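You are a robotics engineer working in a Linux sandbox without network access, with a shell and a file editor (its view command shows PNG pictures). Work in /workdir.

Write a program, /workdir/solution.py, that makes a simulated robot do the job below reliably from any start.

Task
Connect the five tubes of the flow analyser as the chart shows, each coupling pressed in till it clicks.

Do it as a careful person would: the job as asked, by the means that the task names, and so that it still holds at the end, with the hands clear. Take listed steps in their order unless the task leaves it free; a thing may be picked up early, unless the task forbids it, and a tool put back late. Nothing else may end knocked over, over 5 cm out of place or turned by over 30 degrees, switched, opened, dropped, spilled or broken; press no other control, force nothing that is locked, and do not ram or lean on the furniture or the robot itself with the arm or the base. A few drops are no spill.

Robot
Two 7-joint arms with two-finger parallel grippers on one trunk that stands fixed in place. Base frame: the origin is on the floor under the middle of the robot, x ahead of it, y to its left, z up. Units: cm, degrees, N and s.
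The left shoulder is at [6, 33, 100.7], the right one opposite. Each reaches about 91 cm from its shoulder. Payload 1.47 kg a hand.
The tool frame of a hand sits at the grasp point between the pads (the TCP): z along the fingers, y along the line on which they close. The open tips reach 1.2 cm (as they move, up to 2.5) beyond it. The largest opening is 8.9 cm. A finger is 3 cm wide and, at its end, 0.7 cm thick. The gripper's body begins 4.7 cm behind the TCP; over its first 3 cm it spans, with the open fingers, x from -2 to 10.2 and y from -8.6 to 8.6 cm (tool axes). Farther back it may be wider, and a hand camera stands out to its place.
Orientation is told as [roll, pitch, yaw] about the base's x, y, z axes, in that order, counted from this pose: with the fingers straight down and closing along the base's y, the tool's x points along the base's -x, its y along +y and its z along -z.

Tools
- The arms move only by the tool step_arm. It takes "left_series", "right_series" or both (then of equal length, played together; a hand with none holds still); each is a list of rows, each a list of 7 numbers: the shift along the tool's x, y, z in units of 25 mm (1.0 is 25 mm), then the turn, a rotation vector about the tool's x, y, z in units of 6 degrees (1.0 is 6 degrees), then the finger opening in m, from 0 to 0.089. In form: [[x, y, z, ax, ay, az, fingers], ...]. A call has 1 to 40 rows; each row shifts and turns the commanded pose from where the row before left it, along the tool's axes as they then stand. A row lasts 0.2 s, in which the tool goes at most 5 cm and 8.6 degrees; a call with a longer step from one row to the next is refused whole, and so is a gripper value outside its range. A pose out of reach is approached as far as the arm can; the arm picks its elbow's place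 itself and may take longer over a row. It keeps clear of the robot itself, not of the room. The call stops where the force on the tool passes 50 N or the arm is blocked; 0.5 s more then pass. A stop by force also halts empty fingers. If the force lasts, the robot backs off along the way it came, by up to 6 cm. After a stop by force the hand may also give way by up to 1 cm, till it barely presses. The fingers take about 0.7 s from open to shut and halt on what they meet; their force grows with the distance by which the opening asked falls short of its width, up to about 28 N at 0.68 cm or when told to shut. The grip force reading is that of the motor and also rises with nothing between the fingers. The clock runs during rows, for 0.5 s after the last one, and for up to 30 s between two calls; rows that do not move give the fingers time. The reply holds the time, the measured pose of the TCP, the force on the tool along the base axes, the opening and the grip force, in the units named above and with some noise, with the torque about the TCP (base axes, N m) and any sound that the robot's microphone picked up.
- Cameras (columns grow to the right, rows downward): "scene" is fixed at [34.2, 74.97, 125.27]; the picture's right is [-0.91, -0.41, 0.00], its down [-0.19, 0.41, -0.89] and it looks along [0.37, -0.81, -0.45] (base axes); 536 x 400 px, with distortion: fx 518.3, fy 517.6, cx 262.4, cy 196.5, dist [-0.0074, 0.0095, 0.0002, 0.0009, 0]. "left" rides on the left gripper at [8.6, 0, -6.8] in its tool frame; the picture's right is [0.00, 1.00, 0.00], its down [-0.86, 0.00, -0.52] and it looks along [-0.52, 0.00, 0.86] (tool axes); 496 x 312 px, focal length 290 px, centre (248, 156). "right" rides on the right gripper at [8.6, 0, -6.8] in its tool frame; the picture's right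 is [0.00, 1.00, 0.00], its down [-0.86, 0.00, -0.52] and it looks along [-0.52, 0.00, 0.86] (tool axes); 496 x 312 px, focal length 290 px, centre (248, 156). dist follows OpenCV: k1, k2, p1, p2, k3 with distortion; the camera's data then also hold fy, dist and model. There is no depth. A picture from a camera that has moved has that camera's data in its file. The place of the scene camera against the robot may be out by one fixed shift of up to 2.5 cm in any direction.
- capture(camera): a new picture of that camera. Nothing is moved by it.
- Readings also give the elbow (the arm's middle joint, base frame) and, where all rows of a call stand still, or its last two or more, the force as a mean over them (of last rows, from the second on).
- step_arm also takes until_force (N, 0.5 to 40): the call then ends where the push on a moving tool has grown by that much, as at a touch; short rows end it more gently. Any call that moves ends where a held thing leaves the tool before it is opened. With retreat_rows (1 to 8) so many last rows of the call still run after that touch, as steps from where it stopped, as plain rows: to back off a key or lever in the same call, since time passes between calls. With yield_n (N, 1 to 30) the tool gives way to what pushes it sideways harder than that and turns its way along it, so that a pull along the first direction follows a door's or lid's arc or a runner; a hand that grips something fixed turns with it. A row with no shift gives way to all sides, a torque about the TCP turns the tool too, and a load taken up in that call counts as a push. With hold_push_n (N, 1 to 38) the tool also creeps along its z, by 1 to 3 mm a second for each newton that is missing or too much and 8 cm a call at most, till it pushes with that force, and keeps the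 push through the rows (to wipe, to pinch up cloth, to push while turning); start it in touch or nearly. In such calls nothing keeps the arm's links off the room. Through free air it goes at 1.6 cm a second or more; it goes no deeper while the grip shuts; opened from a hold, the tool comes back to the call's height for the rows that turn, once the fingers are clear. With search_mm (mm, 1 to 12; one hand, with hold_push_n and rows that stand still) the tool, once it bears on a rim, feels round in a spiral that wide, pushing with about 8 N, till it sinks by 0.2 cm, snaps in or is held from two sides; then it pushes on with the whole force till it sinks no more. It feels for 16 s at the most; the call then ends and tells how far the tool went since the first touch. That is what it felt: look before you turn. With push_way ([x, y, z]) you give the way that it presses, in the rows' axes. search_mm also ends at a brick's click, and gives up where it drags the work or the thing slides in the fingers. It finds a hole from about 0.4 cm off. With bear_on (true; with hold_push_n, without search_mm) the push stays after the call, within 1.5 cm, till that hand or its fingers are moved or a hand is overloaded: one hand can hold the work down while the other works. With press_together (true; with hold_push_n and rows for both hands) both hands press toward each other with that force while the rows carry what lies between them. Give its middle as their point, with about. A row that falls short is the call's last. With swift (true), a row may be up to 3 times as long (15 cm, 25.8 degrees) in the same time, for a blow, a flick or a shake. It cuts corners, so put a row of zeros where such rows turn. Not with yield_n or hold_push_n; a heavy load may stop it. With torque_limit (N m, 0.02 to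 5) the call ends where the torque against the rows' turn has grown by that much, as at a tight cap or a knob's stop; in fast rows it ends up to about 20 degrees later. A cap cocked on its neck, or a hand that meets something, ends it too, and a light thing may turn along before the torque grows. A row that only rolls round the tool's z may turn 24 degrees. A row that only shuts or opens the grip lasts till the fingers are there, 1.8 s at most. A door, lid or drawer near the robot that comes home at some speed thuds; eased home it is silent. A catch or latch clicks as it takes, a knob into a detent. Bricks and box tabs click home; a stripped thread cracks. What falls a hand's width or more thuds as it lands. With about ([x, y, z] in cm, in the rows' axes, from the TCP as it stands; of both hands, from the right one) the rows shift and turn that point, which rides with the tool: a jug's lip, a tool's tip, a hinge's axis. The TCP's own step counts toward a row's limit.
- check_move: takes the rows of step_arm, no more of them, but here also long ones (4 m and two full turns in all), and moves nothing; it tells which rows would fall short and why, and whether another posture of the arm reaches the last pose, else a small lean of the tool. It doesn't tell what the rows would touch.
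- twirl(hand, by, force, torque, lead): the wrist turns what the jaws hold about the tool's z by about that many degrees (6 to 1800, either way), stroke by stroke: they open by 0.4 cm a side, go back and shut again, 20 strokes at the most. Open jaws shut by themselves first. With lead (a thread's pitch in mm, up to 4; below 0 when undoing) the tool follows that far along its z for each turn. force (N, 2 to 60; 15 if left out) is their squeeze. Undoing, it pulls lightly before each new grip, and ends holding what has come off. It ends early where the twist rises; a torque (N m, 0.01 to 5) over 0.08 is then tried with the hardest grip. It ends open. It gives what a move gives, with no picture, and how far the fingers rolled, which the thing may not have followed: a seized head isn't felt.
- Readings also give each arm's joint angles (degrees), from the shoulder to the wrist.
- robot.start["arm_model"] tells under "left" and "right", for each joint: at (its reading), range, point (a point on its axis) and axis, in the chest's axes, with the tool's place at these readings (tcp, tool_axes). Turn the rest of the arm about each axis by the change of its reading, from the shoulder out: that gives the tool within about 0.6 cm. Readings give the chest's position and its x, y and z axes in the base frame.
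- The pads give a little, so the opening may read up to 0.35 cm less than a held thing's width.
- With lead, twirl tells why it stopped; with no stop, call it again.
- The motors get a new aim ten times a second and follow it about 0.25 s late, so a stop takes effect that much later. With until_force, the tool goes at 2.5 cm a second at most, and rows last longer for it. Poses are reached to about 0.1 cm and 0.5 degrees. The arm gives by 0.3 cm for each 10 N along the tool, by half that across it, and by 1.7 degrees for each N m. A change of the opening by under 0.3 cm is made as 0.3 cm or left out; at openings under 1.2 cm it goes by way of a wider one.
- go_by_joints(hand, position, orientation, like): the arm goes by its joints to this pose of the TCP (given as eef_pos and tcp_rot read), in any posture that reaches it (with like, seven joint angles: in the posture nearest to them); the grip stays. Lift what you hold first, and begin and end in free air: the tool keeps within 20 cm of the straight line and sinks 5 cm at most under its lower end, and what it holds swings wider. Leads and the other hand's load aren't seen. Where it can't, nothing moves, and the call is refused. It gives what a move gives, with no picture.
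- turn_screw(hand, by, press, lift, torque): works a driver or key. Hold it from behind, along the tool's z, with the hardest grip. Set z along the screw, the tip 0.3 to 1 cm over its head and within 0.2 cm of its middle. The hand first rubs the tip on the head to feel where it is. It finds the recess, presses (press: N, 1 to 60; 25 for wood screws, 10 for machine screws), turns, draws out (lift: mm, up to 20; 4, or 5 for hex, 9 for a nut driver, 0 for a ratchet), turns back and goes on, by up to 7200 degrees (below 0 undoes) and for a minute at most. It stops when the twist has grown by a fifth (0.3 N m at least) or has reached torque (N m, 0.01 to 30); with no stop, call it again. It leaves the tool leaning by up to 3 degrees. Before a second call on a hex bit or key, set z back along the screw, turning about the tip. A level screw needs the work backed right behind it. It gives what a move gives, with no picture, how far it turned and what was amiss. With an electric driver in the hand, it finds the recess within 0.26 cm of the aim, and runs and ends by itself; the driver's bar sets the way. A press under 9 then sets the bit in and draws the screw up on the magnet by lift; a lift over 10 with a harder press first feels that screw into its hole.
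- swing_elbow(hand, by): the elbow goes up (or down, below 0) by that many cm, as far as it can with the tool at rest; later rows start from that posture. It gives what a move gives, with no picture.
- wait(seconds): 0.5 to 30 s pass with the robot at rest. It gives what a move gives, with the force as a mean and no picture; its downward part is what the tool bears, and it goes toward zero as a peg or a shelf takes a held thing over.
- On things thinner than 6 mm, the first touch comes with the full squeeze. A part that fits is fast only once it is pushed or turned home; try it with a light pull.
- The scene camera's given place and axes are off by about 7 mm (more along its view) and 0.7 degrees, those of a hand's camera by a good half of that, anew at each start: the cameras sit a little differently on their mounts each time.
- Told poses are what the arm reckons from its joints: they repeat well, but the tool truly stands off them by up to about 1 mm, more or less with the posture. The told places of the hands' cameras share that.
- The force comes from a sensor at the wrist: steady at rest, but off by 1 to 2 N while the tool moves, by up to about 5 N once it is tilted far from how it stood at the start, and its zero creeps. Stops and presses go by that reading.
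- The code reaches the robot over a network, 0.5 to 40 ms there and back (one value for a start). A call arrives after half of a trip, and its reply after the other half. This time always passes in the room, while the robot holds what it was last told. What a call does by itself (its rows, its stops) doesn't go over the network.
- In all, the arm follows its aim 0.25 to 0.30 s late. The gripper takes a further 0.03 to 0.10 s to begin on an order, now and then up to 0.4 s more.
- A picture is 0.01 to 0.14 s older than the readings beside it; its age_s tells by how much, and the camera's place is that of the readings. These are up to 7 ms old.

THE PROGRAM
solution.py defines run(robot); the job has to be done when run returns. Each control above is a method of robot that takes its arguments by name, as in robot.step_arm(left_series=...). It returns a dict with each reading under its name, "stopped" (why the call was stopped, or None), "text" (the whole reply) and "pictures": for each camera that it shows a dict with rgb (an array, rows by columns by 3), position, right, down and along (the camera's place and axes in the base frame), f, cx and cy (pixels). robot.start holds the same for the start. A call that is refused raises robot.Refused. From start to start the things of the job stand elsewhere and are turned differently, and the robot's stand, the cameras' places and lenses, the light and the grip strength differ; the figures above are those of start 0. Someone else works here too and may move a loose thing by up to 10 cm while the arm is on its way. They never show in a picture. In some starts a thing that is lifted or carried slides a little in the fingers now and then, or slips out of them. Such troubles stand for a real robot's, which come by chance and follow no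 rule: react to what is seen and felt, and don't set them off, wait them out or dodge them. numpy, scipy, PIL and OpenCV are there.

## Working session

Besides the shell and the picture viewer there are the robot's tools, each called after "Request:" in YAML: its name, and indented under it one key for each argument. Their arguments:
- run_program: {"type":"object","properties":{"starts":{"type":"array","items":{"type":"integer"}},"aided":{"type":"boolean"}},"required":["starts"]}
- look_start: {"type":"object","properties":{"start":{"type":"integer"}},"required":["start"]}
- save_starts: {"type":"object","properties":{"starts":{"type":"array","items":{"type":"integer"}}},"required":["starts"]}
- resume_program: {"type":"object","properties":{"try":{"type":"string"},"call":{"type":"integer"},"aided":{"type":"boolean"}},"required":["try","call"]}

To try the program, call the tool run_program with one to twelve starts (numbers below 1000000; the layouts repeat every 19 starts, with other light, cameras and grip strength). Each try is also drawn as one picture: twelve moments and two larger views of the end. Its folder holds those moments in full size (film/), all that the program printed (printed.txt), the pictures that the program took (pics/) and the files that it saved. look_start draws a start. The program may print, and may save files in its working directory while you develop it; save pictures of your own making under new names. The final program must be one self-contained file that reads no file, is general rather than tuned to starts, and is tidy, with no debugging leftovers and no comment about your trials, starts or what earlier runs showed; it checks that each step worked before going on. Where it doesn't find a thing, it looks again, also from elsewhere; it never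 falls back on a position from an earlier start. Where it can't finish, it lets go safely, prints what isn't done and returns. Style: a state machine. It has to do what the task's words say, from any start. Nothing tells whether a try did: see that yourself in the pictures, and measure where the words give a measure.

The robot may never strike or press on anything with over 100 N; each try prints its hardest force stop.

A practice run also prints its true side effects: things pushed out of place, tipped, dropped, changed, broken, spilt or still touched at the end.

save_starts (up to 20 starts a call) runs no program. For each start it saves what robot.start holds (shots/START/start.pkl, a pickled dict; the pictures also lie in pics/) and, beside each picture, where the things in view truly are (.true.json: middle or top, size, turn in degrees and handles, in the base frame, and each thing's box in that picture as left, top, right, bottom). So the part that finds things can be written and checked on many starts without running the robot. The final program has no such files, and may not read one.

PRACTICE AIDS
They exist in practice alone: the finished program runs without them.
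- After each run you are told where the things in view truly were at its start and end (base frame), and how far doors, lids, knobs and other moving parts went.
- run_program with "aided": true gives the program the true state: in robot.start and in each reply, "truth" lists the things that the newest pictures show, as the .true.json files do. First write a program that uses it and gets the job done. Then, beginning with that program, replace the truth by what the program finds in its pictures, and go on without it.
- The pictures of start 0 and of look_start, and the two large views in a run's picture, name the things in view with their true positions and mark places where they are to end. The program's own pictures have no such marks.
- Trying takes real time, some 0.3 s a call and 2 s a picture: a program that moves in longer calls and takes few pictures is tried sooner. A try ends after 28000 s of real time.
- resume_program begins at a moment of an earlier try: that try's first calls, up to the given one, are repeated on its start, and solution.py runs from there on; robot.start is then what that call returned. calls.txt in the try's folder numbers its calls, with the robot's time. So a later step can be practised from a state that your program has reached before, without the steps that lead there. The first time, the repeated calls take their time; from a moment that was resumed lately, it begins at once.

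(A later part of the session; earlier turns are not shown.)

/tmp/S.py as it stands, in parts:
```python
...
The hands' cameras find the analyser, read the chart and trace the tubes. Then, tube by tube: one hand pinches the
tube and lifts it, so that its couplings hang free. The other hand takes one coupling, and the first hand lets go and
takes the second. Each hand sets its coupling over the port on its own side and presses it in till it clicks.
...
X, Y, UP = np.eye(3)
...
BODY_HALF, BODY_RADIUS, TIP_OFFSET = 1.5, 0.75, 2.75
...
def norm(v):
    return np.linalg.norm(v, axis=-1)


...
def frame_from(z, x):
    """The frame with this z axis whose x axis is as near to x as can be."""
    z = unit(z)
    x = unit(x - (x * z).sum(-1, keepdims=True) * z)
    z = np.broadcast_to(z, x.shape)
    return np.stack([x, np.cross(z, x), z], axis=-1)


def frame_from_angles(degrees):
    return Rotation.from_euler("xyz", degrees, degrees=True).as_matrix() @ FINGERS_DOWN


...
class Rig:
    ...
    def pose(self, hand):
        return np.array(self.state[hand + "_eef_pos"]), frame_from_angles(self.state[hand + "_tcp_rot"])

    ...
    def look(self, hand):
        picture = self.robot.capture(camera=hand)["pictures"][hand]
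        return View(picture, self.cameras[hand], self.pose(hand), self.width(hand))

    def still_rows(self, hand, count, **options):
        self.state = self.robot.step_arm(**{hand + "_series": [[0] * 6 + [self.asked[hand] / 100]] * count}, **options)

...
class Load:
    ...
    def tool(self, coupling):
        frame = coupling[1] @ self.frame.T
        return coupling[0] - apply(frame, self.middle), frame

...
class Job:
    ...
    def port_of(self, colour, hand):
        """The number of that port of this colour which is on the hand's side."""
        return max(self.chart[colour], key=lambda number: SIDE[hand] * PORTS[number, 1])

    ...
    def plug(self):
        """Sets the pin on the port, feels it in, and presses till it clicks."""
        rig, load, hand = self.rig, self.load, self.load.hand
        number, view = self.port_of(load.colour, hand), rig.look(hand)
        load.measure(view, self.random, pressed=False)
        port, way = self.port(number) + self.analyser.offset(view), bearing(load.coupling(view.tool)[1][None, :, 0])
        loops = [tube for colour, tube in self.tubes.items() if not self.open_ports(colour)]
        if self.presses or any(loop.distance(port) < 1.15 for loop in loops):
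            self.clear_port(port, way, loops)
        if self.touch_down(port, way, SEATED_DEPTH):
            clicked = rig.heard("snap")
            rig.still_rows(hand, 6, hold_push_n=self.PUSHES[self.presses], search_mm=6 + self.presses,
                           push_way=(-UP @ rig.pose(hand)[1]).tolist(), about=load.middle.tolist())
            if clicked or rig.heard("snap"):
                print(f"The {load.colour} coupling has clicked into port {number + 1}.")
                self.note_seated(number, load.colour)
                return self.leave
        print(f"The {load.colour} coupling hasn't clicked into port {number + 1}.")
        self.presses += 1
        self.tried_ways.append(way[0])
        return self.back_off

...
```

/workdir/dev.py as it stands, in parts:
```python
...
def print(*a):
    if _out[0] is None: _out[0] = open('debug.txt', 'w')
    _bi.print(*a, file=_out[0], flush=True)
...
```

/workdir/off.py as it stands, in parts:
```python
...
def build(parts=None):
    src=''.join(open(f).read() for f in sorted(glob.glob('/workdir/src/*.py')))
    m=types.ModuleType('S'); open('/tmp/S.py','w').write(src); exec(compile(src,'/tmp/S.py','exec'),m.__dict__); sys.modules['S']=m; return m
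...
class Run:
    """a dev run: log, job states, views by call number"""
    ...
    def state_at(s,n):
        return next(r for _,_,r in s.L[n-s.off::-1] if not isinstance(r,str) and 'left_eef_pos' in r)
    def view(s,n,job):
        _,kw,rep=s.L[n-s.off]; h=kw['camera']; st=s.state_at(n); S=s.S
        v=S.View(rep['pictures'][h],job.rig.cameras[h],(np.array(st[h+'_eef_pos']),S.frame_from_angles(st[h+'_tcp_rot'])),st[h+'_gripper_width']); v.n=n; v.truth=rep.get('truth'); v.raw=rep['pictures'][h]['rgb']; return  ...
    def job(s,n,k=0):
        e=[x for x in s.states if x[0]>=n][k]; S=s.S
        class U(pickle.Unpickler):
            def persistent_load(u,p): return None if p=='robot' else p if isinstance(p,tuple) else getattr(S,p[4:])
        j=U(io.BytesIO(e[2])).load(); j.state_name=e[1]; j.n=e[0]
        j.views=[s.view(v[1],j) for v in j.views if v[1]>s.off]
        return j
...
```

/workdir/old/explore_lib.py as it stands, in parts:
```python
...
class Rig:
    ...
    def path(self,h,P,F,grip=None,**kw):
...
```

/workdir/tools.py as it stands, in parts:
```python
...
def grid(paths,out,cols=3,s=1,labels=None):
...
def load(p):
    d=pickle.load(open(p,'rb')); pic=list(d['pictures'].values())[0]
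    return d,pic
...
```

```bash
cd /workdir && cat > /tmp/x.py <<'E'
from off import *
S=build()
from S import *
import gc
out=[]
for name in sorted(os.path.basename(d) for d in glob.glob('runs/02[78]_*')):
    R=Run(S,name)
    for i,(n,st,_) in enumerate(R.states[:-1]):
        if st!='plug': continue
        j=R.job(n,[x[1] for x in R.states if x[0]>=n].index('plug')); ld=j.load; h=ld.hand
        end=R.states[i+1][0]; lastview=None
        port=j.port(j.port_of(ld.colour,h)); m0,f0=ld.middle.copy(),ld.frame.copy(); first=True
        for k in range(n+1,end+1):
            nm,kw,rep=R.L[k-R.off]
            if nm=='capture': lastview=R.view(k,j)
            if nm=='step_arm' and 'search_mm' in kw:
                s0=R.state_at(k-1); tool=np.array(s0[h+'_eef_pos']),frame_from_angles(s0[h+'_tcp_rot'])
                mid=np.array(kw['about']); ax=-UP@tool[1]
                tip=tool[0]+tool[1]@(mid+TIP_OFFSET*ax)
                went=[rep[a] for a in rep if 'went' in a]; snap='snap' in str(rep.get('heard'))
                v=lastview; t=None
                if v.truth:
                    T=[t for t in v.truth if t['name']==ld.colour+' coupling']
                    t=min(T,key=lambda t:norm(np.array(t['centre'])-v.tool[0])) if T else None
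                sl=np.degrees(np.arcsin(ax[0]))
                fr=frame_from(ax,f0[:,0]); err=None
                if t: err=(np.array(t['centre'])-v.tool[0])@v.tool[1]-(mid+0.3*fr[:,0]+0.62*fr[:,2])
                print(name[-3:],k,ld.colour[:3],'slant %3.0f'%sl,'sp %+.0f'%np.sign(f0[0,0]),'h %5.2f'%(tip[2]-port[2]),'stop' if s0['stopped'] else 'free','went %5.2f'%(went[0][2] if went else 9),'dt %2.0f'%(rep['t']-s0['t']),'SNAP' if snap else '----','tilt',t and t.get('tilt'),'err',err if err is None else (err@fr)[::2])
                out.append(dict(name=name,k=k,colour=ld.colour,hand=h,mid=mid,frame=fr,touch=tool,port=port,went=went,snap=snap,dt=rep['t']-s0['t'],truth=t,pic=R.L[v.n-R.off][2]['pictures'][h],vtool=v.tool,opening=v.opening,gains=v.camera.gains,mount=v.camera.mount,stopped=rep['stopped']))
    del R; gc.collect()
pickle.dump(out,open('v/press_cases.pkl','wb'))
E
python3 - < /tmp/x.py
```

```text
115 141 yel slant -25 sp +1 h -0.07 stop went -0.87 dt  4 SNAP tilt 1 err [-0.06 -0.03]
115 150 yel slant  24 sp +1 h  0.04 stop went -1.64 dt  5 SNAP tilt 5 err [-0.15  0.  ]
115 275 gre slant -43 sp -1 h -0.06 stop went -0.89 dt  4 SNAP tilt 3 err [ 0.06 -0.  ]
115 285 gre slant -32 sp -1 h -0.25 stop went -0.91 dt  4 SNAP tilt 2 err [ 0.17 -0.26]
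115 399 ora slant -37 sp -1 h -0.12 stop went -0.96 dt  4 SNAP tilt 1 err [ 0.06 -0.16]
115 409 ora slant -20 sp -1 h -0.35 stop went -0.85 dt  4 SNAP tilt 0 err [-0.05 -0.25]
115 506 red slant -37 sp +1 h -0.21 stop went -1.37 dt  4 SNAP tilt 1 err [-0.01 -0.16]
115 515 red slant  -3 sp +1 h -0.19 stop went -1.31 dt  4 SNAP tilt 2 err [-0.07 -0.23]
115 603 blu slant -32 sp -1 h  0.08 stop went -0.95 dt  4 SNAP tilt 2 err [0.09 0.08]
115 612 blu slant -31 sp +1 h  0.02 stop went -0.93 dt  4 SNAP tilt 4 err [-0.16 -0.01]
117 154 red slant -14 sp -1 h -0.11 stop went -1.43 dt  4 SNAP tilt 2 err [ 0.05 -0.01]
117 163 red slant -55 sp -1 h -0.14 stop went -0.93 dt  4 SNAP tilt 0 err [-0.04 -0.03]
117 254 yel slant  26 sp -1 h  0.27 stop went -1.33 dt  6 SNAP tilt 1 err [0.4  0.18]
117 264 yel slant   3 sp +1 h -0.14 stop went -0.94 dt  4 SNAP tilt 2 err [-0.09 -0.04]
117 387 ora slant -26 sp -1 h -0.08 stop went -0.98 dt  3 SNAP tilt 0 err [-0.03 -0.11]
117 396 ora slant -31 sp +1 h -0.04 stop went -1.04 dt  4 SNAP tilt 0 err [-0.04  0.04]
117 496 gre slant  -3 sp +1 h -0.23 stop went -1.11 dt  4 SNAP tilt 3 err [-0.1 -0.2]
117 505 gre slant -37 sp -1 h -0.22 stop went -0.89 dt  4 SNAP tilt 3 err [ 0.1  -0.05]
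117 593 blu slant -43 sp -1 h -0.11 stop went -0.91 dt  4 SNAP tilt 1 err [ 0.16 -0.04]
117 605 blu slant  -9 sp -1 h -0.22 stop went -1.11 dt  4 SNAP tilt 1 err [-0.1  -0.19]
119 117 gre slant  20 sp +1 h -0.13 stop went -0.54 dt  7 ---- tilt 9 err [ 0.11 -0.26]
119 125 gre slant  24 sp +1 h -0.09 stop went -1.33 dt  8 SNAP tilt 9 err [ 0.22 -0.23]
119 134 gre slant -37 sp -1 h -0.07 stop went -0.91 dt  4 SNAP tilt 1 err [ 0.17 -0.01]
119 263 blu slant  -3 sp -1 h  0.48 stop went -1.69 dt  7 SNAP tilt 0 err [0.27 0.39]
119 272 blu slant  20 sp +1 h -0.18 stop went -0.85 dt  4 SNAP tilt 0 err [-0.16 -0.21]
119 353 ora slant  -8 sp +1 h -0.11 stop went -1.40 dt  4 SNAP tilt 2 err [-0.08 -0.05]
119 362 ora slant -37 sp +1 h -0.13 stop went -1.02 dt  4 SNAP tilt 1 err [-0.07 -0.11]
119 458 yel slant   3 sp +1 h -0.18 stop went -1.38 dt  4 SNAP tilt 2 err [-0.06 -0.25]
119 471 yel slant -14 sp -1 h -0.14 stop went -1.18 dt  4 SNAP tilt 1 err [ 0.02 -0.19]
119 591 red slant   9 sp +1 h -0.22 stop went -1.13 dt  4 SNAP tilt 2 err [ 0.14 -0.17]
119 600 red slant -32 sp +1 h -0.06 stop went -0.88 dt  4 SNAP tilt 1 err [-0.02 -0.07]
121 158 red slant -26 sp -1 h -0.31 stop went -0.79 dt  4 SNAP tilt 1 err [ 0.16 -0.25]
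121 168 red slant -20 sp -1 h -0.07 stop went -1.00 dt  3 SNAP tilt 2 err [-0.06  0.01]
121 320 ora slant -43 sp +1 h  0.03 stop went -0.96 dt  4 SNAP tilt 1 err [0.01 0.16]
121 330 ora slant -63 sp +1 h -0.02 stop went -0.14 dt 17 ---- tilt 1 err [-0.44  0.11]
121 338 ora slant -62 sp +1 h -0.36 stop went -0.27 dt 17 ---- tilt 23 err [-0.01 -0.38]
121 346 ora slant -74 sp +1 h -0.24 stop went -0.05 dt 17 ---- tilt 32 err [ 0.12 -0.25]
121 358 ora slant -78 sp +1 h  0.57 stop went -0.08 dt 17 ---- tilt 50 err [ 0.2  -0.21]
121 456 ora slant -49 sp +1 h -0.23 stop went -0.91 dt  4 SNAP tilt 1 err [-0.06 -0.19]
121 465 ora slant -18 sp +1 h -0.25 stop went -0.93 dt  4 SNAP tilt 1 err [-0.02 -0.16]
121 574 blu slant -14 sp +1 h -0.49 stop went -0.99 dt  4 SNAP tilt 0 err [-0.07 -0.41]
121 583 blu slant  -3 sp -1 h -0.22 stop went -0.96 dt  4 SNAP tilt 0 err [-0.13 -0.04]
121 795 yel slant  -8 sp -1 h  0.02 stop went -0.93 dt  3 SNAP tilt 1 err [0.14 0.08]
121 807 yel slant   3 sp -1 h -0.29 stop went -1.07 dt  4 SNAP tilt 0 err [ 0.09 -0.18]
121 895 gre slant -43 sp -1 h  0.23 stop went -1.22 dt  4 SNAP tilt 6 err [0.02 0.2 ]
121 1057 gre slant -49 sp -1 h  0.15 stop went -0.57 dt 17 ---- tilt 6 err [0.22 0.09]
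121 1065 gre slant -73 sp -1 h  0.20 stop went -0.27 dt 14 ---- tilt 37 err [0.05 0.16]
121 1073 gre slant -80 sp -1 h  0.94 stop went -0.63 dt 12 ---- tilt 23 err [0.08 0.12]
123 125 gre slant -14 sp -1 h -0.35 stop went -1.26 dt  4 SNAP tilt 2 err [ 0.03 -0.1 ]
123 134 gre slant -21 sp +1 h -0.15 stop went -1.10 dt  4 SNAP tilt 3 err [-0.05 -0.  ]
123 236 ora slant -49 sp +1 h -0.06 stop went -1.11 dt  3 SNAP tilt 1 err [-0.13  0.02]
123 245 ora slant -55 sp +1 h -0.10 stop went -1.14 dt  4 SNAP tilt 1 err [0.02 0.03]
123 342 blu slant  20 sp +1 h -0.22 stop went -1.11 dt  4 SNAP tilt 3 err [ 0.01 -0.07]
123 351 blu slant -37 sp +1 h -0.11 stop went -0.90 dt  4 SNAP tilt 0 err [-0.1   0.08]
123 525 yel slant -37 sp -1 h -0.22 stop went -1.16 dt  4 SNAP tilt 4 err [-0.05 -0.21]
123 534 yel slant  -3 sp -1 h -0.19 stop went -0.98 dt  4 SNAP tilt 4 err [ 0.14 -0.  ]
123 793 red slant -61 sp +1 h -0.20 stop went -0.73 dt  4 ---- tilt 1 err [-0.07 -0.07]
123 801 red slant -78 sp +1 h -0.14 stop went -0.55 dt  8 ---- tilt 7 err [-0.31 -0.03]
123 809 red slant -80 sp +1 h -0.18 stop went -0.28 dt 10 ---- tilt 5 err [-0.31 -0.08]
123 817 red slant -80 sp +1 h -0.30 stop went -0.15 dt 17 ---- tilt 7 err [-0.4  -0.19]
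123 825 red slant -84 sp +1 h -0.26 stop went -0.45 dt 16 ---- tilt 5 err [-0.39 -0.14]
123 951 red slant  -3 sp -1 h -0.19 stop went -1.19 dt  3 SNAP tilt 0 err [-0.13 -0.11]
123 1061 red slant -15 sp -1 h -0.25 stop went -1.12 dt  3 SNAP tilt 0 err [-0.01 -0.12]
123 1070 red slant -22 sp -1 h -0.06 stop went -1.07 dt  4 SNAP tilt 1 err [0.   0.05]
124 139 ora slant -43 sp +1 h -0.05 stop went -0.96 dt  4 SNAP tilt 0 err [-0.06  0.02]
124 149 ora slant -14 sp -1 h  0.18 stop went -1.15 dt  4 ---- tilt 1 err [-0.01 -0.13]
124 157 ora slant -18 sp -1 h -0.34 stop went -0.84 dt  4 ---- tilt 3 err [-0.04 -0.09]
124 165 ora slant -20 sp -1 h -0.15 stop went -1.15 dt  4 SNAP tilt 0 err [-0.05 -0.2 ]
124 305 red slant  14 sp +1 h -0.18 stop went -0.96 dt  4 SNAP tilt 3 err [-0.36 -0.09]
124 315 red slant   9 sp -1 h -0.32 stop went -1.25 dt  4 SNAP tilt 1 err [ 0.01 -0.12]
124 429 gre slant  -8 sp -1 h -0.12 stop went -0.90 dt  4 SNAP tilt 2 err [-0.11  0.02]
124 438 gre slant -43 sp -1 h -0.17 stop went -0.62 dt  4 ---- tilt 2 err [ 0.04 -0.1 ]
124 446 gre slant -47 sp -1 h -0.13 stop went -0.79 dt  7 ---- tilt 2 err [ 0.04 -0.07]
124 454 gre slant -54 sp -1 h -0.07 stop went -0.59 dt  7 ---- tilt 2 err [ 0.04 -0.05]
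124 462 gre slant -63 sp -1 h -0.11 stop went -0.49 dt 17 ---- tilt 8 err [-0.1   0.02]
124 470 gre slant -70 sp -1 h  0.04 stop went -0.32 dt 17 ---- tilt 16 err [0.13 0.3 ]
124 557 gre slant -43 sp -1 h -0.09 stop went -1.10 dt  4 SNAP tilt 1 err [0.03 0.01]
124 567 gre slant -23 sp +1 h -0.06 stop went -1.05 dt  3 SNAP tilt 0 err [-0.11  0.07]
124 904 yel slant -43 sp -1 h -0.11 stop went -0.67 dt  4 ---- tilt 1 err [-0.02 -0.05]
124 912 yel slant -51 sp -1 h -0.06 stop went -0.60 dt  9 ---- tilt 1 err [-0.16 -0.07]
124 920 yel slant -56 sp -1 h -0.16 stop went -0.56 dt 16 ---- tilt 9 err [-0.11 -0.03]
124 928 yel slant -59 sp -1 h -0.22 stop went -0.06 dt 17 ---- tilt 17 err [-0.24 -0.09]
124 936 yel slant -64 sp -1 h -0.31 stop went -0.06 dt 17 ---- tilt 19 err [-0.17 -0.02]
124 1111 blu slant  -9 sp +1 h -0.07 stop went -1.53 dt  4 SNAP tilt 4 err [-0.16  0.04]
124 1120 blu slant  -3 sp +1 h -0.11 stop went -1.35 dt  4 SNAP tilt 2 err [-0.09  0.03]
```

Request:
run_program:
  starts: [128,130,132,133,135,137,139]
  aided: false

```text
start 128: the program ran to its end; ended at 1385 s after 670 calls; force stops 0; side effects: none; picture: runs/031_start128/film.png
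truly, at the start (base frame, cm): red tube middle [86.0, 29.2, 75.5]; red coupling middle [85.5, 21.4, 73.7], turned -114.0 degrees; red coupling middle [89.5, 34.7, 73.7], turned 49.0 degrees; yellow tube middle [75.7, 29.8, 75.7]; yellow coupling middle [79.0, 34.9, 73.8], turned 13.0 degrees; yellow coupling middle [83.5, 34.6, 73.7], turned -147.0 degrees; blue tube middle [73.4, 41.9, 73.6]; blue coupling middle [70.5, 34.9, 73.7], turned 131.0 degrees; blue coupling middle [75.7, 33.6, 73.8], turned -130.0 degrees; green tube middle [68.8, -41.7, 74.4]; green coupling middle [68.5, -34.0, 73.8], turned 67.0 degrees; green coupling middle [73.3, -33.9, 73.7], turned -117.0 degrees; orange tube middle [61.8, -23.2, 74.2]; orange coupling middle [56.4, -17.0, 73.7], turned 169.0 degrees; orange coupling middle [76.1, -22.9, 73.8], turned 47.0 degrees
truly, at the end (base frame, cm): red tube middle [68.7, 12.4, 79.2]; red coupling middle [67.0, 6.4, 79.0], turned -71.0 degrees; red coupling middle [67.6, 18.5, 79.0], turned 83.0 degrees; yellow tube middle [74.4, 9.1, 79.2]; yellow coupling middle [67.5, 2.7, 79.0], turned 127.0 degrees; yellow coupling middle [67.6, 14.5, 79.0], turned 88.0 degrees; blue tube middle [67.0, 2.0, 78.6]; blue coupling middle [67.0, 10.5, 79.0], turned -86.0 degrees; blue coupling middle [67.0, -1.5, 79.0], turned -87.0 degrees; green tube middle [68.9, -12.8, 79.2]; green coupling middle [67.1, -9.8, 79.0], turned -26.0 degrees; green coupling middle [67.6, -5.5, 79.0], turned 80.0 degrees; orange tube middle [70.0, -19.2, 82.4]; orange coupling middle [67.6, -17.6, 79.0], turned 78.0 degrees; orange coupling middle [67.6, -13.5, 79.0], turned 88.0 degrees
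The red coupling has clicked into port 1.
The red coupling has clicked into port 4.
The blue coupling has clicked into port 3.
The blue coupling has clicked into port 6.
The green coupling has clicked into port 8.
The green coupling has clicked into port 7.
The yellow coupling has clicked into port 2.
The yellow coupling has clicked into port 5.
The orange coupling has clicked into port 10.
The orange coupling has clicked into port 9.
All five tubes are connected.

start 130: the program ran to its end; ended at 1610 s after 760 calls; force stops 0; side effects: none; picture: runs/031_start130/film.png
truly, at the start (base frame, cm): red tube middle [71.8, 29.3, 73.9]; red coupling middle [83.1, 32.4, 74.1], turned 121.0 degrees; red coupling middle [59.9, 22.5, 73.8], turned -68.0 degrees; yellow tube middle [60.6, 15.7, 75.2]; yellow coupling middle [56.1, 7.6, 73.7], turned 77.0 degrees; yellow coupling middle [61.6, 13.0, 73.8], turned 121.0 degrees; blue tube middle [63.8, 20.6, 73.4]; blue coupling middle [62.0, 7.7, 74.1], turned -166.0 degrees; blue coupling middle [64.3, 35.3, 73.8], turned 63.0 degrees; green tube middle [76.3, -38.0, 73.6]; green coupling middle [63.6, -33.3, 74.2], turned 61.0 degrees; green coupling middle [91.3, -34.6, 73.7], turned -176.0 degrees; orange tube middle [65.6, -28.0, 74.2]; orange coupling middle [62.8, -20.3, 73.8], turned 34.0 degrees; orange coupling middle [74.9, -21.9, 74.2], turned 22.0 degrees
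truly, at the end (base frame, cm): red tube middle [69.7, 13.3, 82.6]; red coupling middle [67.1, 6.4, 79.0], turned -65.0 degrees; red coupling middle [67.2, 18.2, 79.0], turned -20.0 degrees; yellow tube middle [75.3, 10.3, 80.7]; yellow coupling middle [67.6, 14.5, 79.0], turned 97.0 degrees; yellow coupling middle [67.6, 2.6, 78.9], turned 103.0 degrees; blue tube middle [64.2, 2.7, 77.9]; blue coupling middle [67.6, -1.5, 79.0], turned 95.0 degrees; blue coupling middle [67.6, 10.5, 79.0], turned 98.0 degrees; green tube middle [69.7, -5.4, 79.5]; green coupling middle [67.6, -5.5, 79.0], turned 88.0 degrees; green coupling middle [67.0, -9.6, 79.0], turned -73.0 degrees; orange tube middle [61.4, -10.1, 78.7]; orange coupling middle [67.2, -13.2, 79.0], turned -167.0 degrees; orange coupling middle [67.1, -17.4, 79.0], turned -119.0 degrees
The green coupling has clicked into port 8.
The green coupling has clicked into port 7.
The orange coupling has clicked into port 10.
The orange coupling has clicked into port 9.
The yellow coupling has clicked into port 2.
The yellow coupling has clicked into port 5.
Setback: the left hand closed on nothing, or on more than the red tube.
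The red coupling hasn't clicked into port 1.
The red coupling has clicked into port 1.
The red coupling has clicked into port 4.
The blue coupling has clicked into port 3.
The blue coupling has clicked into port 6.
All five tubes are connected.

start 132: the program ran to its end; ended at 2102 s after 984 calls; force stops 0; side effects: none; picture: runs/031_start132/film.png
truly, at the start (base frame, cm): red tube middle [62.5, 15.0, 75.8]; red coupling middle [55.0, 4.3, 73.7], turned 91.0 degrees; red coupling middle [68.4, 21.8, 73.7], turned -61.0 degrees; yellow tube middle [64.2, 16.2, 74.9]; yellow coupling middle [53.8, 16.7, 73.8], turned 15.0 degrees; yellow coupling middle [76.1, 12.8, 73.8], turned -107.0 degrees; blue tube middle [56.0, 7.6, 74.3]; blue coupling middle [58.0, -3.8, 73.7], turned -31.0 degrees; blue coupling middle [52.9, 11.0, 74.0], turned -28.0 degrees; green tube middle [73.9, -42.5, 73.8]; green coupling middle [65.4, -45.9, 73.7], turned 104.0 degrees; green coupling middle [85.7, -40.7, 73.7], turned 85.0 degrees; orange tube middle [73.1, -48.3, 73.9]
truly, at the end (base frame, cm): red tube middle [59.2, -0.7, 77.8]; red coupling middle [62.6, -3.6, 79.0], turned 78.0 degrees; red coupling middle [62.0, 8.4, 79.0], turned -69.0 degrees; yellow tube middle [61.2, -2.9, 78.8]; yellow coupling middle [62.5, 4.5, 79.2], turned 94.0 degrees; yellow coupling middle [62.5, -7.6, 79.0], turned 58.0 degrees; blue tube middle [57.8, -4.9, 77.9]; blue coupling middle [62.0, -11.5, 79.0], turned -93.0 degrees; blue coupling middle [62.4, 0.2, 79.0], turned 22.0 degrees; green tube middle [64.8, -19.0, 80.6]; green coupling middle [62.6, -19.6, 79.0], turned 81.0 degrees; green coupling middle [62.4, -15.3, 79.0], turned 161.0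 degrees; orange tube middle [64.9, -20.8, 79.5]; orange coupling middle [62.1, -23.3, 79.0], turned -127.0 degrees; orange coupling middle [62.6, -27.4, 79.0], turned 115.0 degrees
The orange coupling has clicked into port 10.
The orange coupling has clicked into port 9.
The green coupling has clicked into port 8.
The green coupling hasn't clicked into port 7.
The green coupling has clicked into port 7.
The red coupling has clicked into port 1.
The red coupling has clicked into port 4.
The yellow coupling has clicked into port 2.
The yellow coupling has clicked into port 5.
Setback: no loose tube is seen where a hand can take it.
The blue coupling hasn't clicked into port 3.
The blue coupling has clicked into port 3.
Setback: the left arm was stopped on its way.
The blue coupling hasn't clicked into port 6.
The blue coupling hasn't clicked into port 6.
The blue coupling hasn't clicked into port 6.
The blue coupling hasn't clicked into port 6.
The blue coupling hasn't clicked into port 6.
Setback: the blue coupling doesn't go in.
The blue coupling has clicked into port 3.
The blue coupling has clicked into port 6.
All five tubes are connected.

start 133: the program ran to its end; ended at 1629 s after 760 calls; force stops 0; side effects: none; picture: runs/031_start133/film.png
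truly, at the start (base frame, cm): red tube middle [58.9, 18.4, 73.6]; red coupling middle [59.3, 9.4, 73.8], turned 20.0 degrees; red coupling middle [71.4, 24.2, 73.8], turned 54.0 degrees; yellow tube middle [73.7, 9.9, 77.7]; yellow coupling middle [62.2, 15.9, 73.9], turned 112.0 degrees; blue tube middle [68.4, 29.1, 74.4]; blue coupling middle [60.4, 27.8, 73.7], turned -86.0 degrees; blue coupling middle [75.6, 23.6, 74.0], turned -162.0 degrees; green tube middle [71.9, -30.4, 74.5]; green coupling middle [62.7, -25.5, 73.8], turned 71.0 degrees; green coupling middle [82.5, -22.6, 73.8], turned 75.0 degrees; orange tube middle [81.9, -37.5, 76.0]; orange coupling middle [78.1, -34.5, 73.7], turned -80.0 degrees; orange coupling middle [84.6, -33.5, 73.7], turned 105.0 degrees
truly, at the end (base frame, cm): red tube middle [75.0, 12.2, 81.3]; red coupling middle [67.6, 18.4, 78.9], turned 79.0 degrees; red coupling middle [67.6, 6.6, 79.0], turned 119.0 degrees; yellow tube middle [62.0, 6.9, 76.5]; yellow coupling middle [67.0, 2.5, 79.0], turned -94.0 degrees; yellow coupling middle [67.1, 14.7, 79.0], turned -127.0 degrees; blue tube middle [62.2, 2.9, 79.5]; blue coupling middle [67.0, -1.6, 79.0], turned -74.0 degrees; blue coupling middle [67.0, 10.5, 79.0], turned -97.0 degrees; green tube middle [68.5, -1.7, 79.1]; green coupling middle [67.0, -5.4, 79.0], turned -107.0 degrees; green coupling middle [67.6, -9.5, 79.0], turned 94.0 degrees; orange tube middle [65.8, -18.3, 82.2]; orange coupling middle [67.1, -17.7, 79.0], turned -58.0 degrees; orange coupling middle [67.3, -13.2, 78.9], turned 174.0 degrees
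The yellow coupling hasn't clicked into port 2.
The yellow coupling has clicked into port 2.
The yellow coupling has clicked into port 5.
The red coupling has clicked into port 1.
The red coupling has clicked into port 4.
The green coupling has clicked into port 8.
The green coupling has clicked into port 7.
The blue coupling has clicked into port 3.
The blue coupling hasn't clicked into port 6.
The blue coupling has clicked into port 6.
The orange coupling has clicked into port 10.
The orange coupling has clicked into port 9.
All five tubes are connected.

start 135: the program ran to its end; ended at 1927 s after 892 calls; force stops 0; side effects: none; picture: runs/031_start135/film.png
truly, at the start (base frame, cm): red tube middle [73.7, 4.4, 77.8]; red coupling middle [62.5, 8.7, 74.4], turned 95.0 degrees; yellow tube middle [75.2, 17.8, 73.6]; yellow coupling middle [89.4, 15.4, 73.7], turned -170.0 degrees; yellow coupling middle [62.7, 17.7, 74.1], turned 109.0 degrees; blue tube middle [76.3, 22.1, 75.3]; blue coupling middle [69.3, 28.3, 73.7], turned -62.0 degrees; blue coupling middle [74.1, 28.4, 73.7], turned -60.0 degrees; green tube middle [77.4, -30.8, 75.0]; green coupling middle [86.8, -35.4, 73.7], turned -46.0 degrees; green coupling middle [61.9, -25.5, 73.8], turned -175.0 degrees; orange tube middle [71.2, -33.2, 75.2]; orange coupling middle [71.6, -27.5, 74.0], turned -171.0 degrees; orange coupling middle [66.7, -28.7, 73.7], turned -106.0 degrees
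truly, at the end (base frame, cm): red tube middle [73.2, 9.4, 80.9]; red coupling middle [67.6, 1.4, 79.0], turned 82.0 degrees; red coupling middle [67.6, 13.4, 79.0], turned 77.0 degrees; yellow tube middle [67.7, 4.9, 80.9]; yellow coupling middle [67.6, -2.4, 79.0], turned 114.0 degrees; yellow coupling middle [67.4, 9.2, 79.0], turned 14.0 degrees; blue tube middle [68.5, -2.8, 79.4]; blue coupling middle [67.0, 5.5, 79.0], turned -97.0 degrees; blue coupling middle [67.6, -6.4, 79.0], turned 107.0 degrees; green tube middle [68.2, -9.4, 80.2]; green coupling middle [67.5, -10.7, 79.0], turned 50.0 degrees; green coupling middle [67.0, -14.5, 79.0], turned -101.0 degrees; orange tube middle [66.4, -22.1, 81.9]; orange coupling middle [67.5, -18.7, 79.0], turned 47.0 degrees; orange coupling middle [67.0, -22.7, 79.0], turned -63.0 degrees
The red coupling has clicked into port 1.
The red coupling has clicked into port 4.
The green coupling hasn't clicked into port 8.
The green coupling hasn't clicked into port 8.
The green coupling hasn't clicked into port 8.
The green coupling hasn't clicked into port 8.
The green coupling hasn't clicked into port 8.
Setback: the green coupling doesn't go in.
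The orange coupling has clicked into port 10.
The orange coupling has clicked into port 9.
The green coupling has clicked into port 7.
The green coupling has clicked into port 8.
The blue coupling has clicked into port 3.
The blue coupling has clicked into port 6.
The yellow coupling has clicked into port 2.
The yellow coupling has clicked into port 5.
All five tubes are connected.

start 137: the program ran to its end; ended at 2022 s after 921 calls; force stops 0; side effects: none; picture: runs/031_start137/film.png
truly, at the start (base frame, cm): red tube middle [74.0, 19.2, 74.4]; red coupling middle [62.6, 18.0, 73.8], turned -46.0 degrees; red coupling middle [84.4, 17.2, 73.8], turned 170.0 degrees; yellow tube middle [79.1, 15.8, 75.3]; yellow coupling middle [69.7, 18.7, 73.8], turned -66.0 degrees; yellow coupling middle [86.1, 11.3, 73.8], turned 109.0 degrees; blue tube middle [69.4, 36.9, 74.4]; blue coupling middle [70.9, 29.4, 73.7], turned 95.0 degrees; blue coupling middle [75.0, 30.0, 73.7], turned -30.0 degrees; green tube middle [57.2, -25.6, 73.7]; green coupling middle [62.1, -20.8, 73.7], turned 88.0 degrees; green coupling middle [65.1, -31.8, 74.2], turned 32.0 degrees; orange tube middle [75.7, -37.5, 74.7]; orange coupling middle [79.9, -39.1, 73.7], turned 69.0 degrees; orange coupling middle [83.3, -38.3, 73.7], turned -161.0 degrees
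truly, at the end (base frame, cm): red tube middle [67.8, 9.0, 78.9]; red coupling middle [67.5, 13.4, 79.2], turned 80.0 degrees; red coupling middle [67.1, 1.3, 79.0], turned -55.0 degrees; yellow tube middle [69.1, 6.5, 81.1]; yellow coupling middle [67.3, 9.2, 79.0], turned 2.0 degrees; yellow coupling middle [67.6, -2.4, 79.0], turned 113.0 degrees; blue tube middle [70.8, -6.0, 82.3]; blue coupling middle [67.5, 5.2, 79.0], turned 28.0 degrees; blue coupling middle [67.5, -6.7, 79.0], turned 46.0 degrees; green tube middle [60.2, -9.8, 76.3]; green coupling middle [67.0, -10.4, 79.0], turned -108.0 degrees; green coupling middle [67.0, -14.5, 79.0], turned -100.0 degrees; orange tube middle [74.9, -23.9, 79.3]; orange coupling middle [67.6, -22.5, 79.0], turned 93.0 degrees; orange coupling middle [67.6, -18.6, 78.9], turned 69.0 degrees
The green coupling has clicked into port 8.
The green coupling has clicked into port 7.
The blue coupling has clicked into port 3.
The blue coupling has clicked into port 6.
Setback: no orange coupling is seen hanging from the left hand.
The red coupling hasn't clicked into port 1.
Setback: the red coupling has turned too far in the left hand.
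The red coupling has clicked into port 4.
The red coupling has clicked into port 1.
The yellow coupling has clicked into port 2.
The yellow coupling has clicked into port 5.
The orange coupling has clicked into port 9.
The orange coupling has clicked into port 10.
All five tubes are connected.

start 139: the program ran to its end; ended at 3188 s after 1436 calls; force stops 0; side effects: none; picture: runs/031_start139/film.png
truly, at the start (base frame, cm): red tube middle [68.7, 14.5, 75.5]; red coupling middle [62.8, 10.4, 73.7], turned -44.0 degrees; red coupling middle [78.8, 13.5, 73.7], turned -83.0 degrees; yellow tube middle [81.9, 32.3, 73.7]; yellow coupling middle [79.9, 24.9, 73.7], turned 134.0 degrees; yellow coupling middle [85.3, 23.9, 73.8], turned -112.0 degrees; blue tube middle [67.2, 21.9, 75.1]; blue coupling middle [70.7, 26.1, 73.7], turned 113.0 degrees; blue coupling middle [58.3, 20.4, 73.7], turned 6.0 degrees; green tube middle [74.7, -32.1, 74.0]; green coupling middle [58.4, -35.2, 73.8], turned -144.0 degrees; green coupling middle [86.2, -23.8, 73.7], turned -21.0 degrees; orange tube middle [64.9, -31.0, 75.2]; orange coupling middle [73.0, -32.7, 74.3], turned 127.0 degrees; orange coupling middle [56.3, -26.7, 73.8], turned -100.0 degrees
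truly, at the end (base frame, cm): red tube middle [70.0, 1.9, 79.9]; red coupling middle [67.6, 8.6, 79.2], turned 123.0 degrees; red coupling middle [67.4, -3.2, 79.0], turned 161.0 degrees; yellow tube middle [68.4, -1.5, 82.7]; yellow coupling middle [67.6, 4.5, 78.9], turned 84.0 degrees; yellow coupling middle [67.0, -7.6, 79.0], turned -74.0 degrees; blue tube middle [60.2, -5.1, 76.3]; blue coupling middle [67.1, -11.4, 79.0], turned -104.0 degrees; blue coupling middle [67.0, 0.6, 79.0], turned -100.0 degrees; green tube middle [68.6, -11.5, 80.3]; green coupling middle [67.3, -19.2, 79.0], turned -179.0 degrees; green coupling middle [67.6, -15.6, 79.0], turned 79.0 degrees; orange tube middle [71.0, -27.4, 81.8]; orange coupling middle [67.6, -27.5, 78.9], turned 91.0 degrees; orange coupling middle [67.5, -23.8, 79.0], turned 32.0 degrees
The orange coupling has clicked into port 10.
The orange coupling has clicked into port 9.
The blue coupling has clicked into port 3.
The blue coupling has clicked into port 6.
Setback: the red coupling can't be brought where it can be taken.
The green coupling hasn't clicked into port 8.
Setback: the green coupling slipped out of the right hand.
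The red coupling hasn't clicked into port 4.
The red coupling hasn't clicked into port 4.
The red coupling hasn't clicked into port 4.
The red coupling hasn't clicked into port 4.
The red coupling hasn't clicked into port 4.
Setback: the red coupling doesn't go in.
The red coupling hasn't clicked into port 1.
The red coupling hasn't clicked into port 1.
The red coupling hasn't clicked into port 1.
The red coupling hasn't clicked into port 1.
The red coupling hasn't clicked into port 1.
Setback: the red coupling doesn't go in.
The red coupling has clicked into port 4.
The red coupling hasn't clicked into port 1.
The red coupling hasn't clicked into port 1.
The red coupling has clicked into port 1.
The green coupling has clicked into port 7.
The green coupling has clicked into port 8.
The green coupling has clicked into port 7.
The green coupling has clicked into port 8.
The yellow coupling has clicked into port 2.
The yellow coupling has clicked into port 5.
All five tubes are connected.
```

```bash
cd /workdir; cmp solution.py old/solution_final1.py && echo same; for s in 128 130 132 133 135 137 139; do echo "$s $(stat -c '%y' runs/031_start$s/solution.py runs/031_start$s/printed.txt | cut -c12-19 | tr '\n' ' ') $(ls runs/031_start$s/pics/*.png | sed 's/.*\///' | sort -n | tail -9 | tr '\n' ' ')"; done
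cat > /tmp/x.py <<'E'
from tools import grid
import cv2,glob
ims=[];lab=[]
for s in (128,130,132,133,135,137,139):
    f=sorted(glob.glob('runs/031_start%d/film/11_*'%s))[0]; ims.append(cv2.imread(f)); lab.append(str(s)); print(ims[-1].shape)
grid(ims,'v/a.png',3,1,labels=lab)
E
python3 - < /tmp/x.py
```

```text
same
128 14:40:41 15:58:48  697_left.png 710_left.png 712_left.png 714_left.png 716_left.png 720_right.png 722_right.png 724_right.png 727_right.png 
130 14:39:50 16:11:11  792_right.png 801_left.png 803_left.png 805_left.png 807_left.png 810_right.png 812_right.png 814_right.png 818_right.png 
132 14:40:41 16:37:23  1021_right.png 1031_left.png 1033_left.png 1035_left.png 1037_left.png 1041_right.png 1043_right.png 1045_right.png 1047_right.png 
133 14:39:51 16:10:51  792_left.png 802_left.png 804_left.png 806_left.png 808_left.png 813_right.png 815_right.png 817_right.png 820_right.png 
135 14:39:50 16:27:21  933_left.png 935_left.png 938_right.png 940_right.png 942_right.png 944_right.png 947_right.png 950_right.png 954_right.png 
137 14:40:47 16:27:54  961_right.png 970_left.png 972_left.png 974_left.png 976_left.png 979_right.png 981_right.png 983_right.png 985_right.png 
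139 14:39:49 17:31:26  1484_right.png 1493_left.png 1495_left.png 1497_left.png 1499_left.png 1502_right.png 1504_right.png 1506_right.png 1508_right.png 
(400, 640, 3)
(400, 640, 3)
(400, 640, 3)
(400, 640, 3)
(400, 640, 3)
(400, 640, 3)
(400, 640, 3)
```

View /workdir/v/a.png

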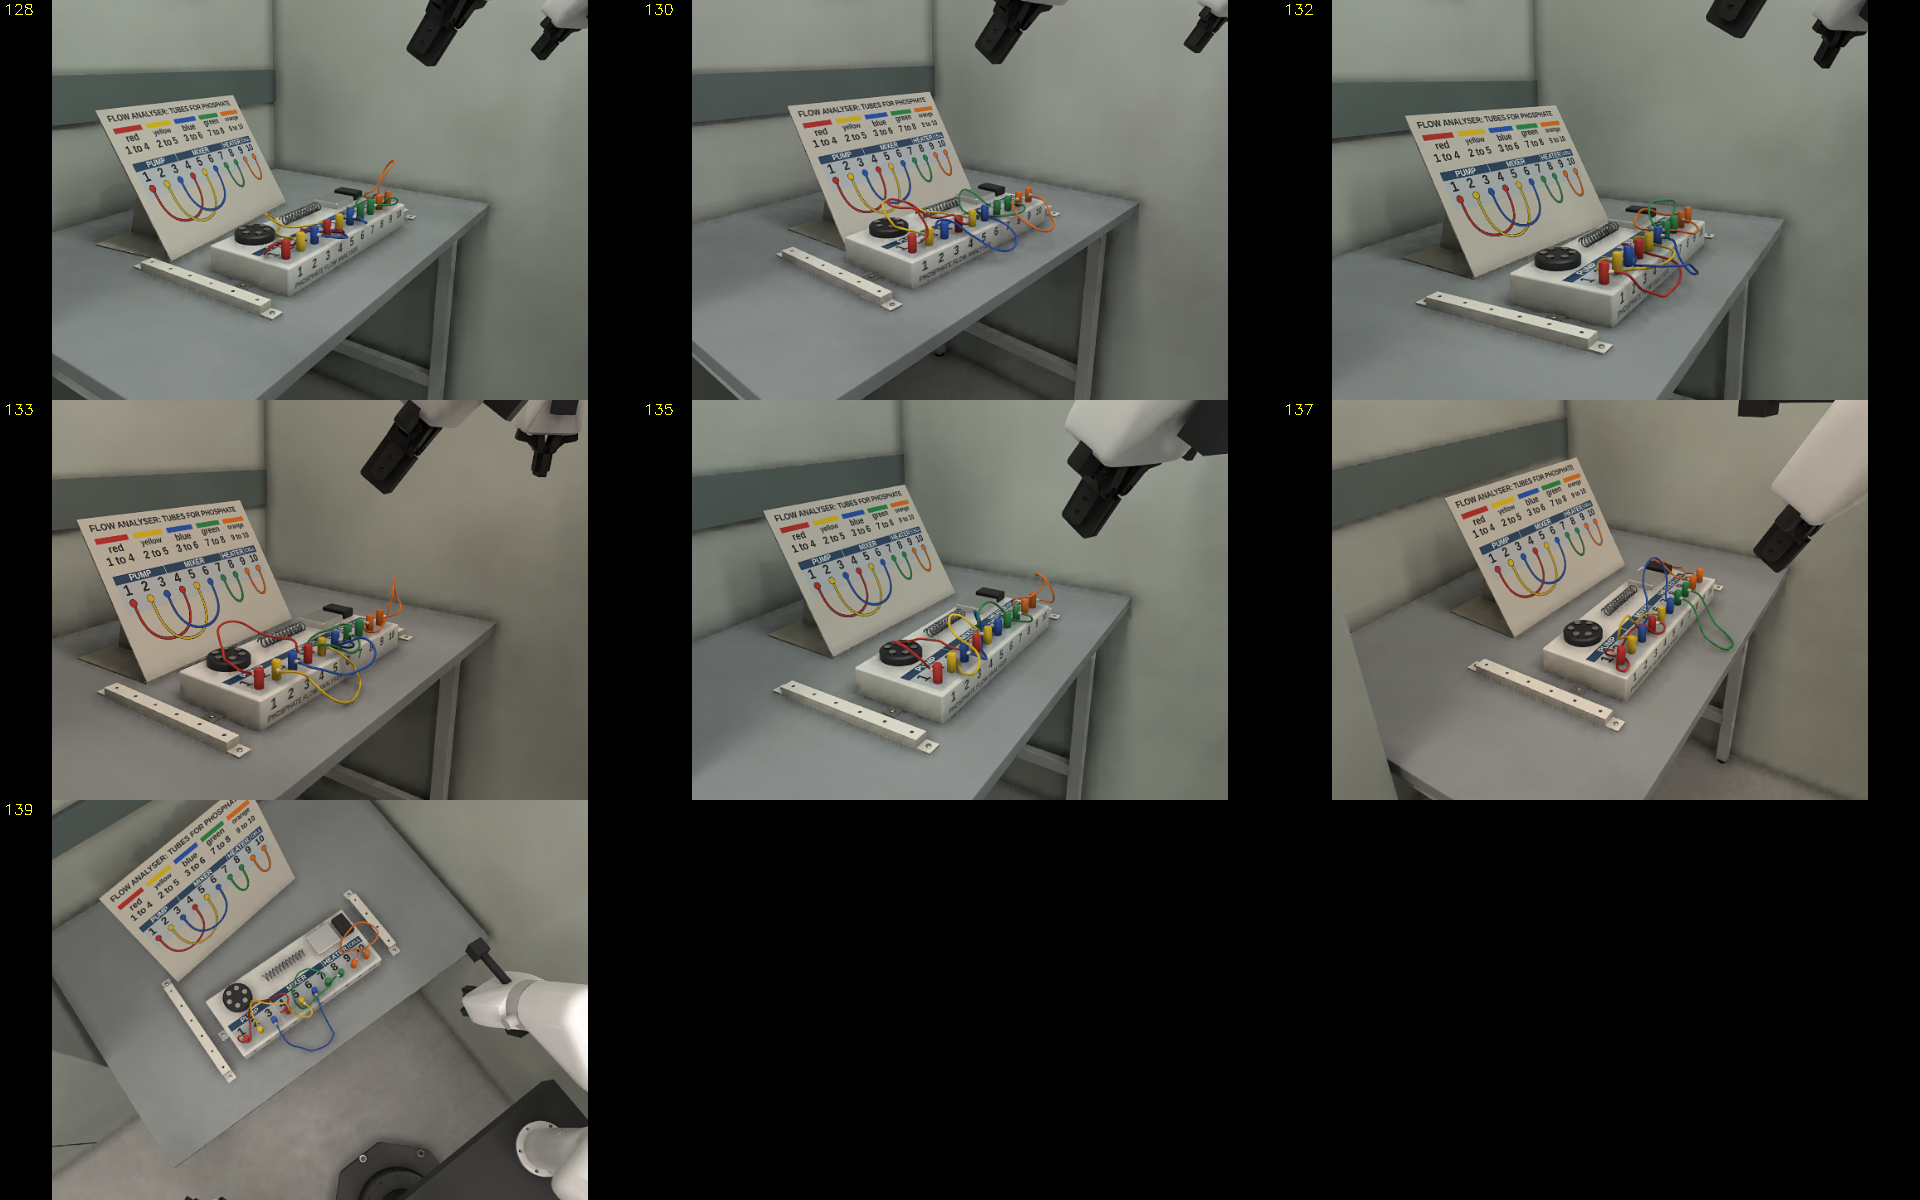

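```bash
cd /workdir && cat > /tmp/x.py <<'E'
from tools import grid
import cv2,json,glob,numpy as np,os
ims=[];lab=[]
for s,p in ((132,(62.25,4.45,78.6)),(137,(67.25,13.4,78.6)),(139,(67.3,8.5,78.6))):
    fs=sorted(glob.glob('runs/031_start%d/pics/*.png'%s),key=lambda f:int(os.path.basename(f).split('_')[0]))
    c_=[]
    for f in fs[-30:]:
        if 'scene' in f: continue
        c=json.load(open(f[:-3]+'json')); E=np.array(c['position']); Rm=np.array([c['right'],c['down'],c['along']])
        q=Rm@(np.array(p)-E); px=np.array([c['cx'],c['cy']])+c['f']*q[:2]/q[2]
        if q[2]>0 and 10<px[0]<486 and 10<px[1]<200: c_.append((q[2],f,px))
    for d,f,px in sorted(c_,key=lambda t:t[0])[:5]:
        z=d*340/290/9
        M=np.array([[z,0,170-z*px[0]],[0,z,170-z*px[1]]])
        ims.append(cv2.warpAffine(cv2.imread(f),M,(340,340),flags=cv2.INTER_CUBIC)); lab.append('%d %s %.0f'%(s,os.path.basename(f)[:-4],d))
grid(ims,'v/a.png',5,1,labels=lab)
E
python3 - < /tmp/x.py
```

```text
(no output)
```

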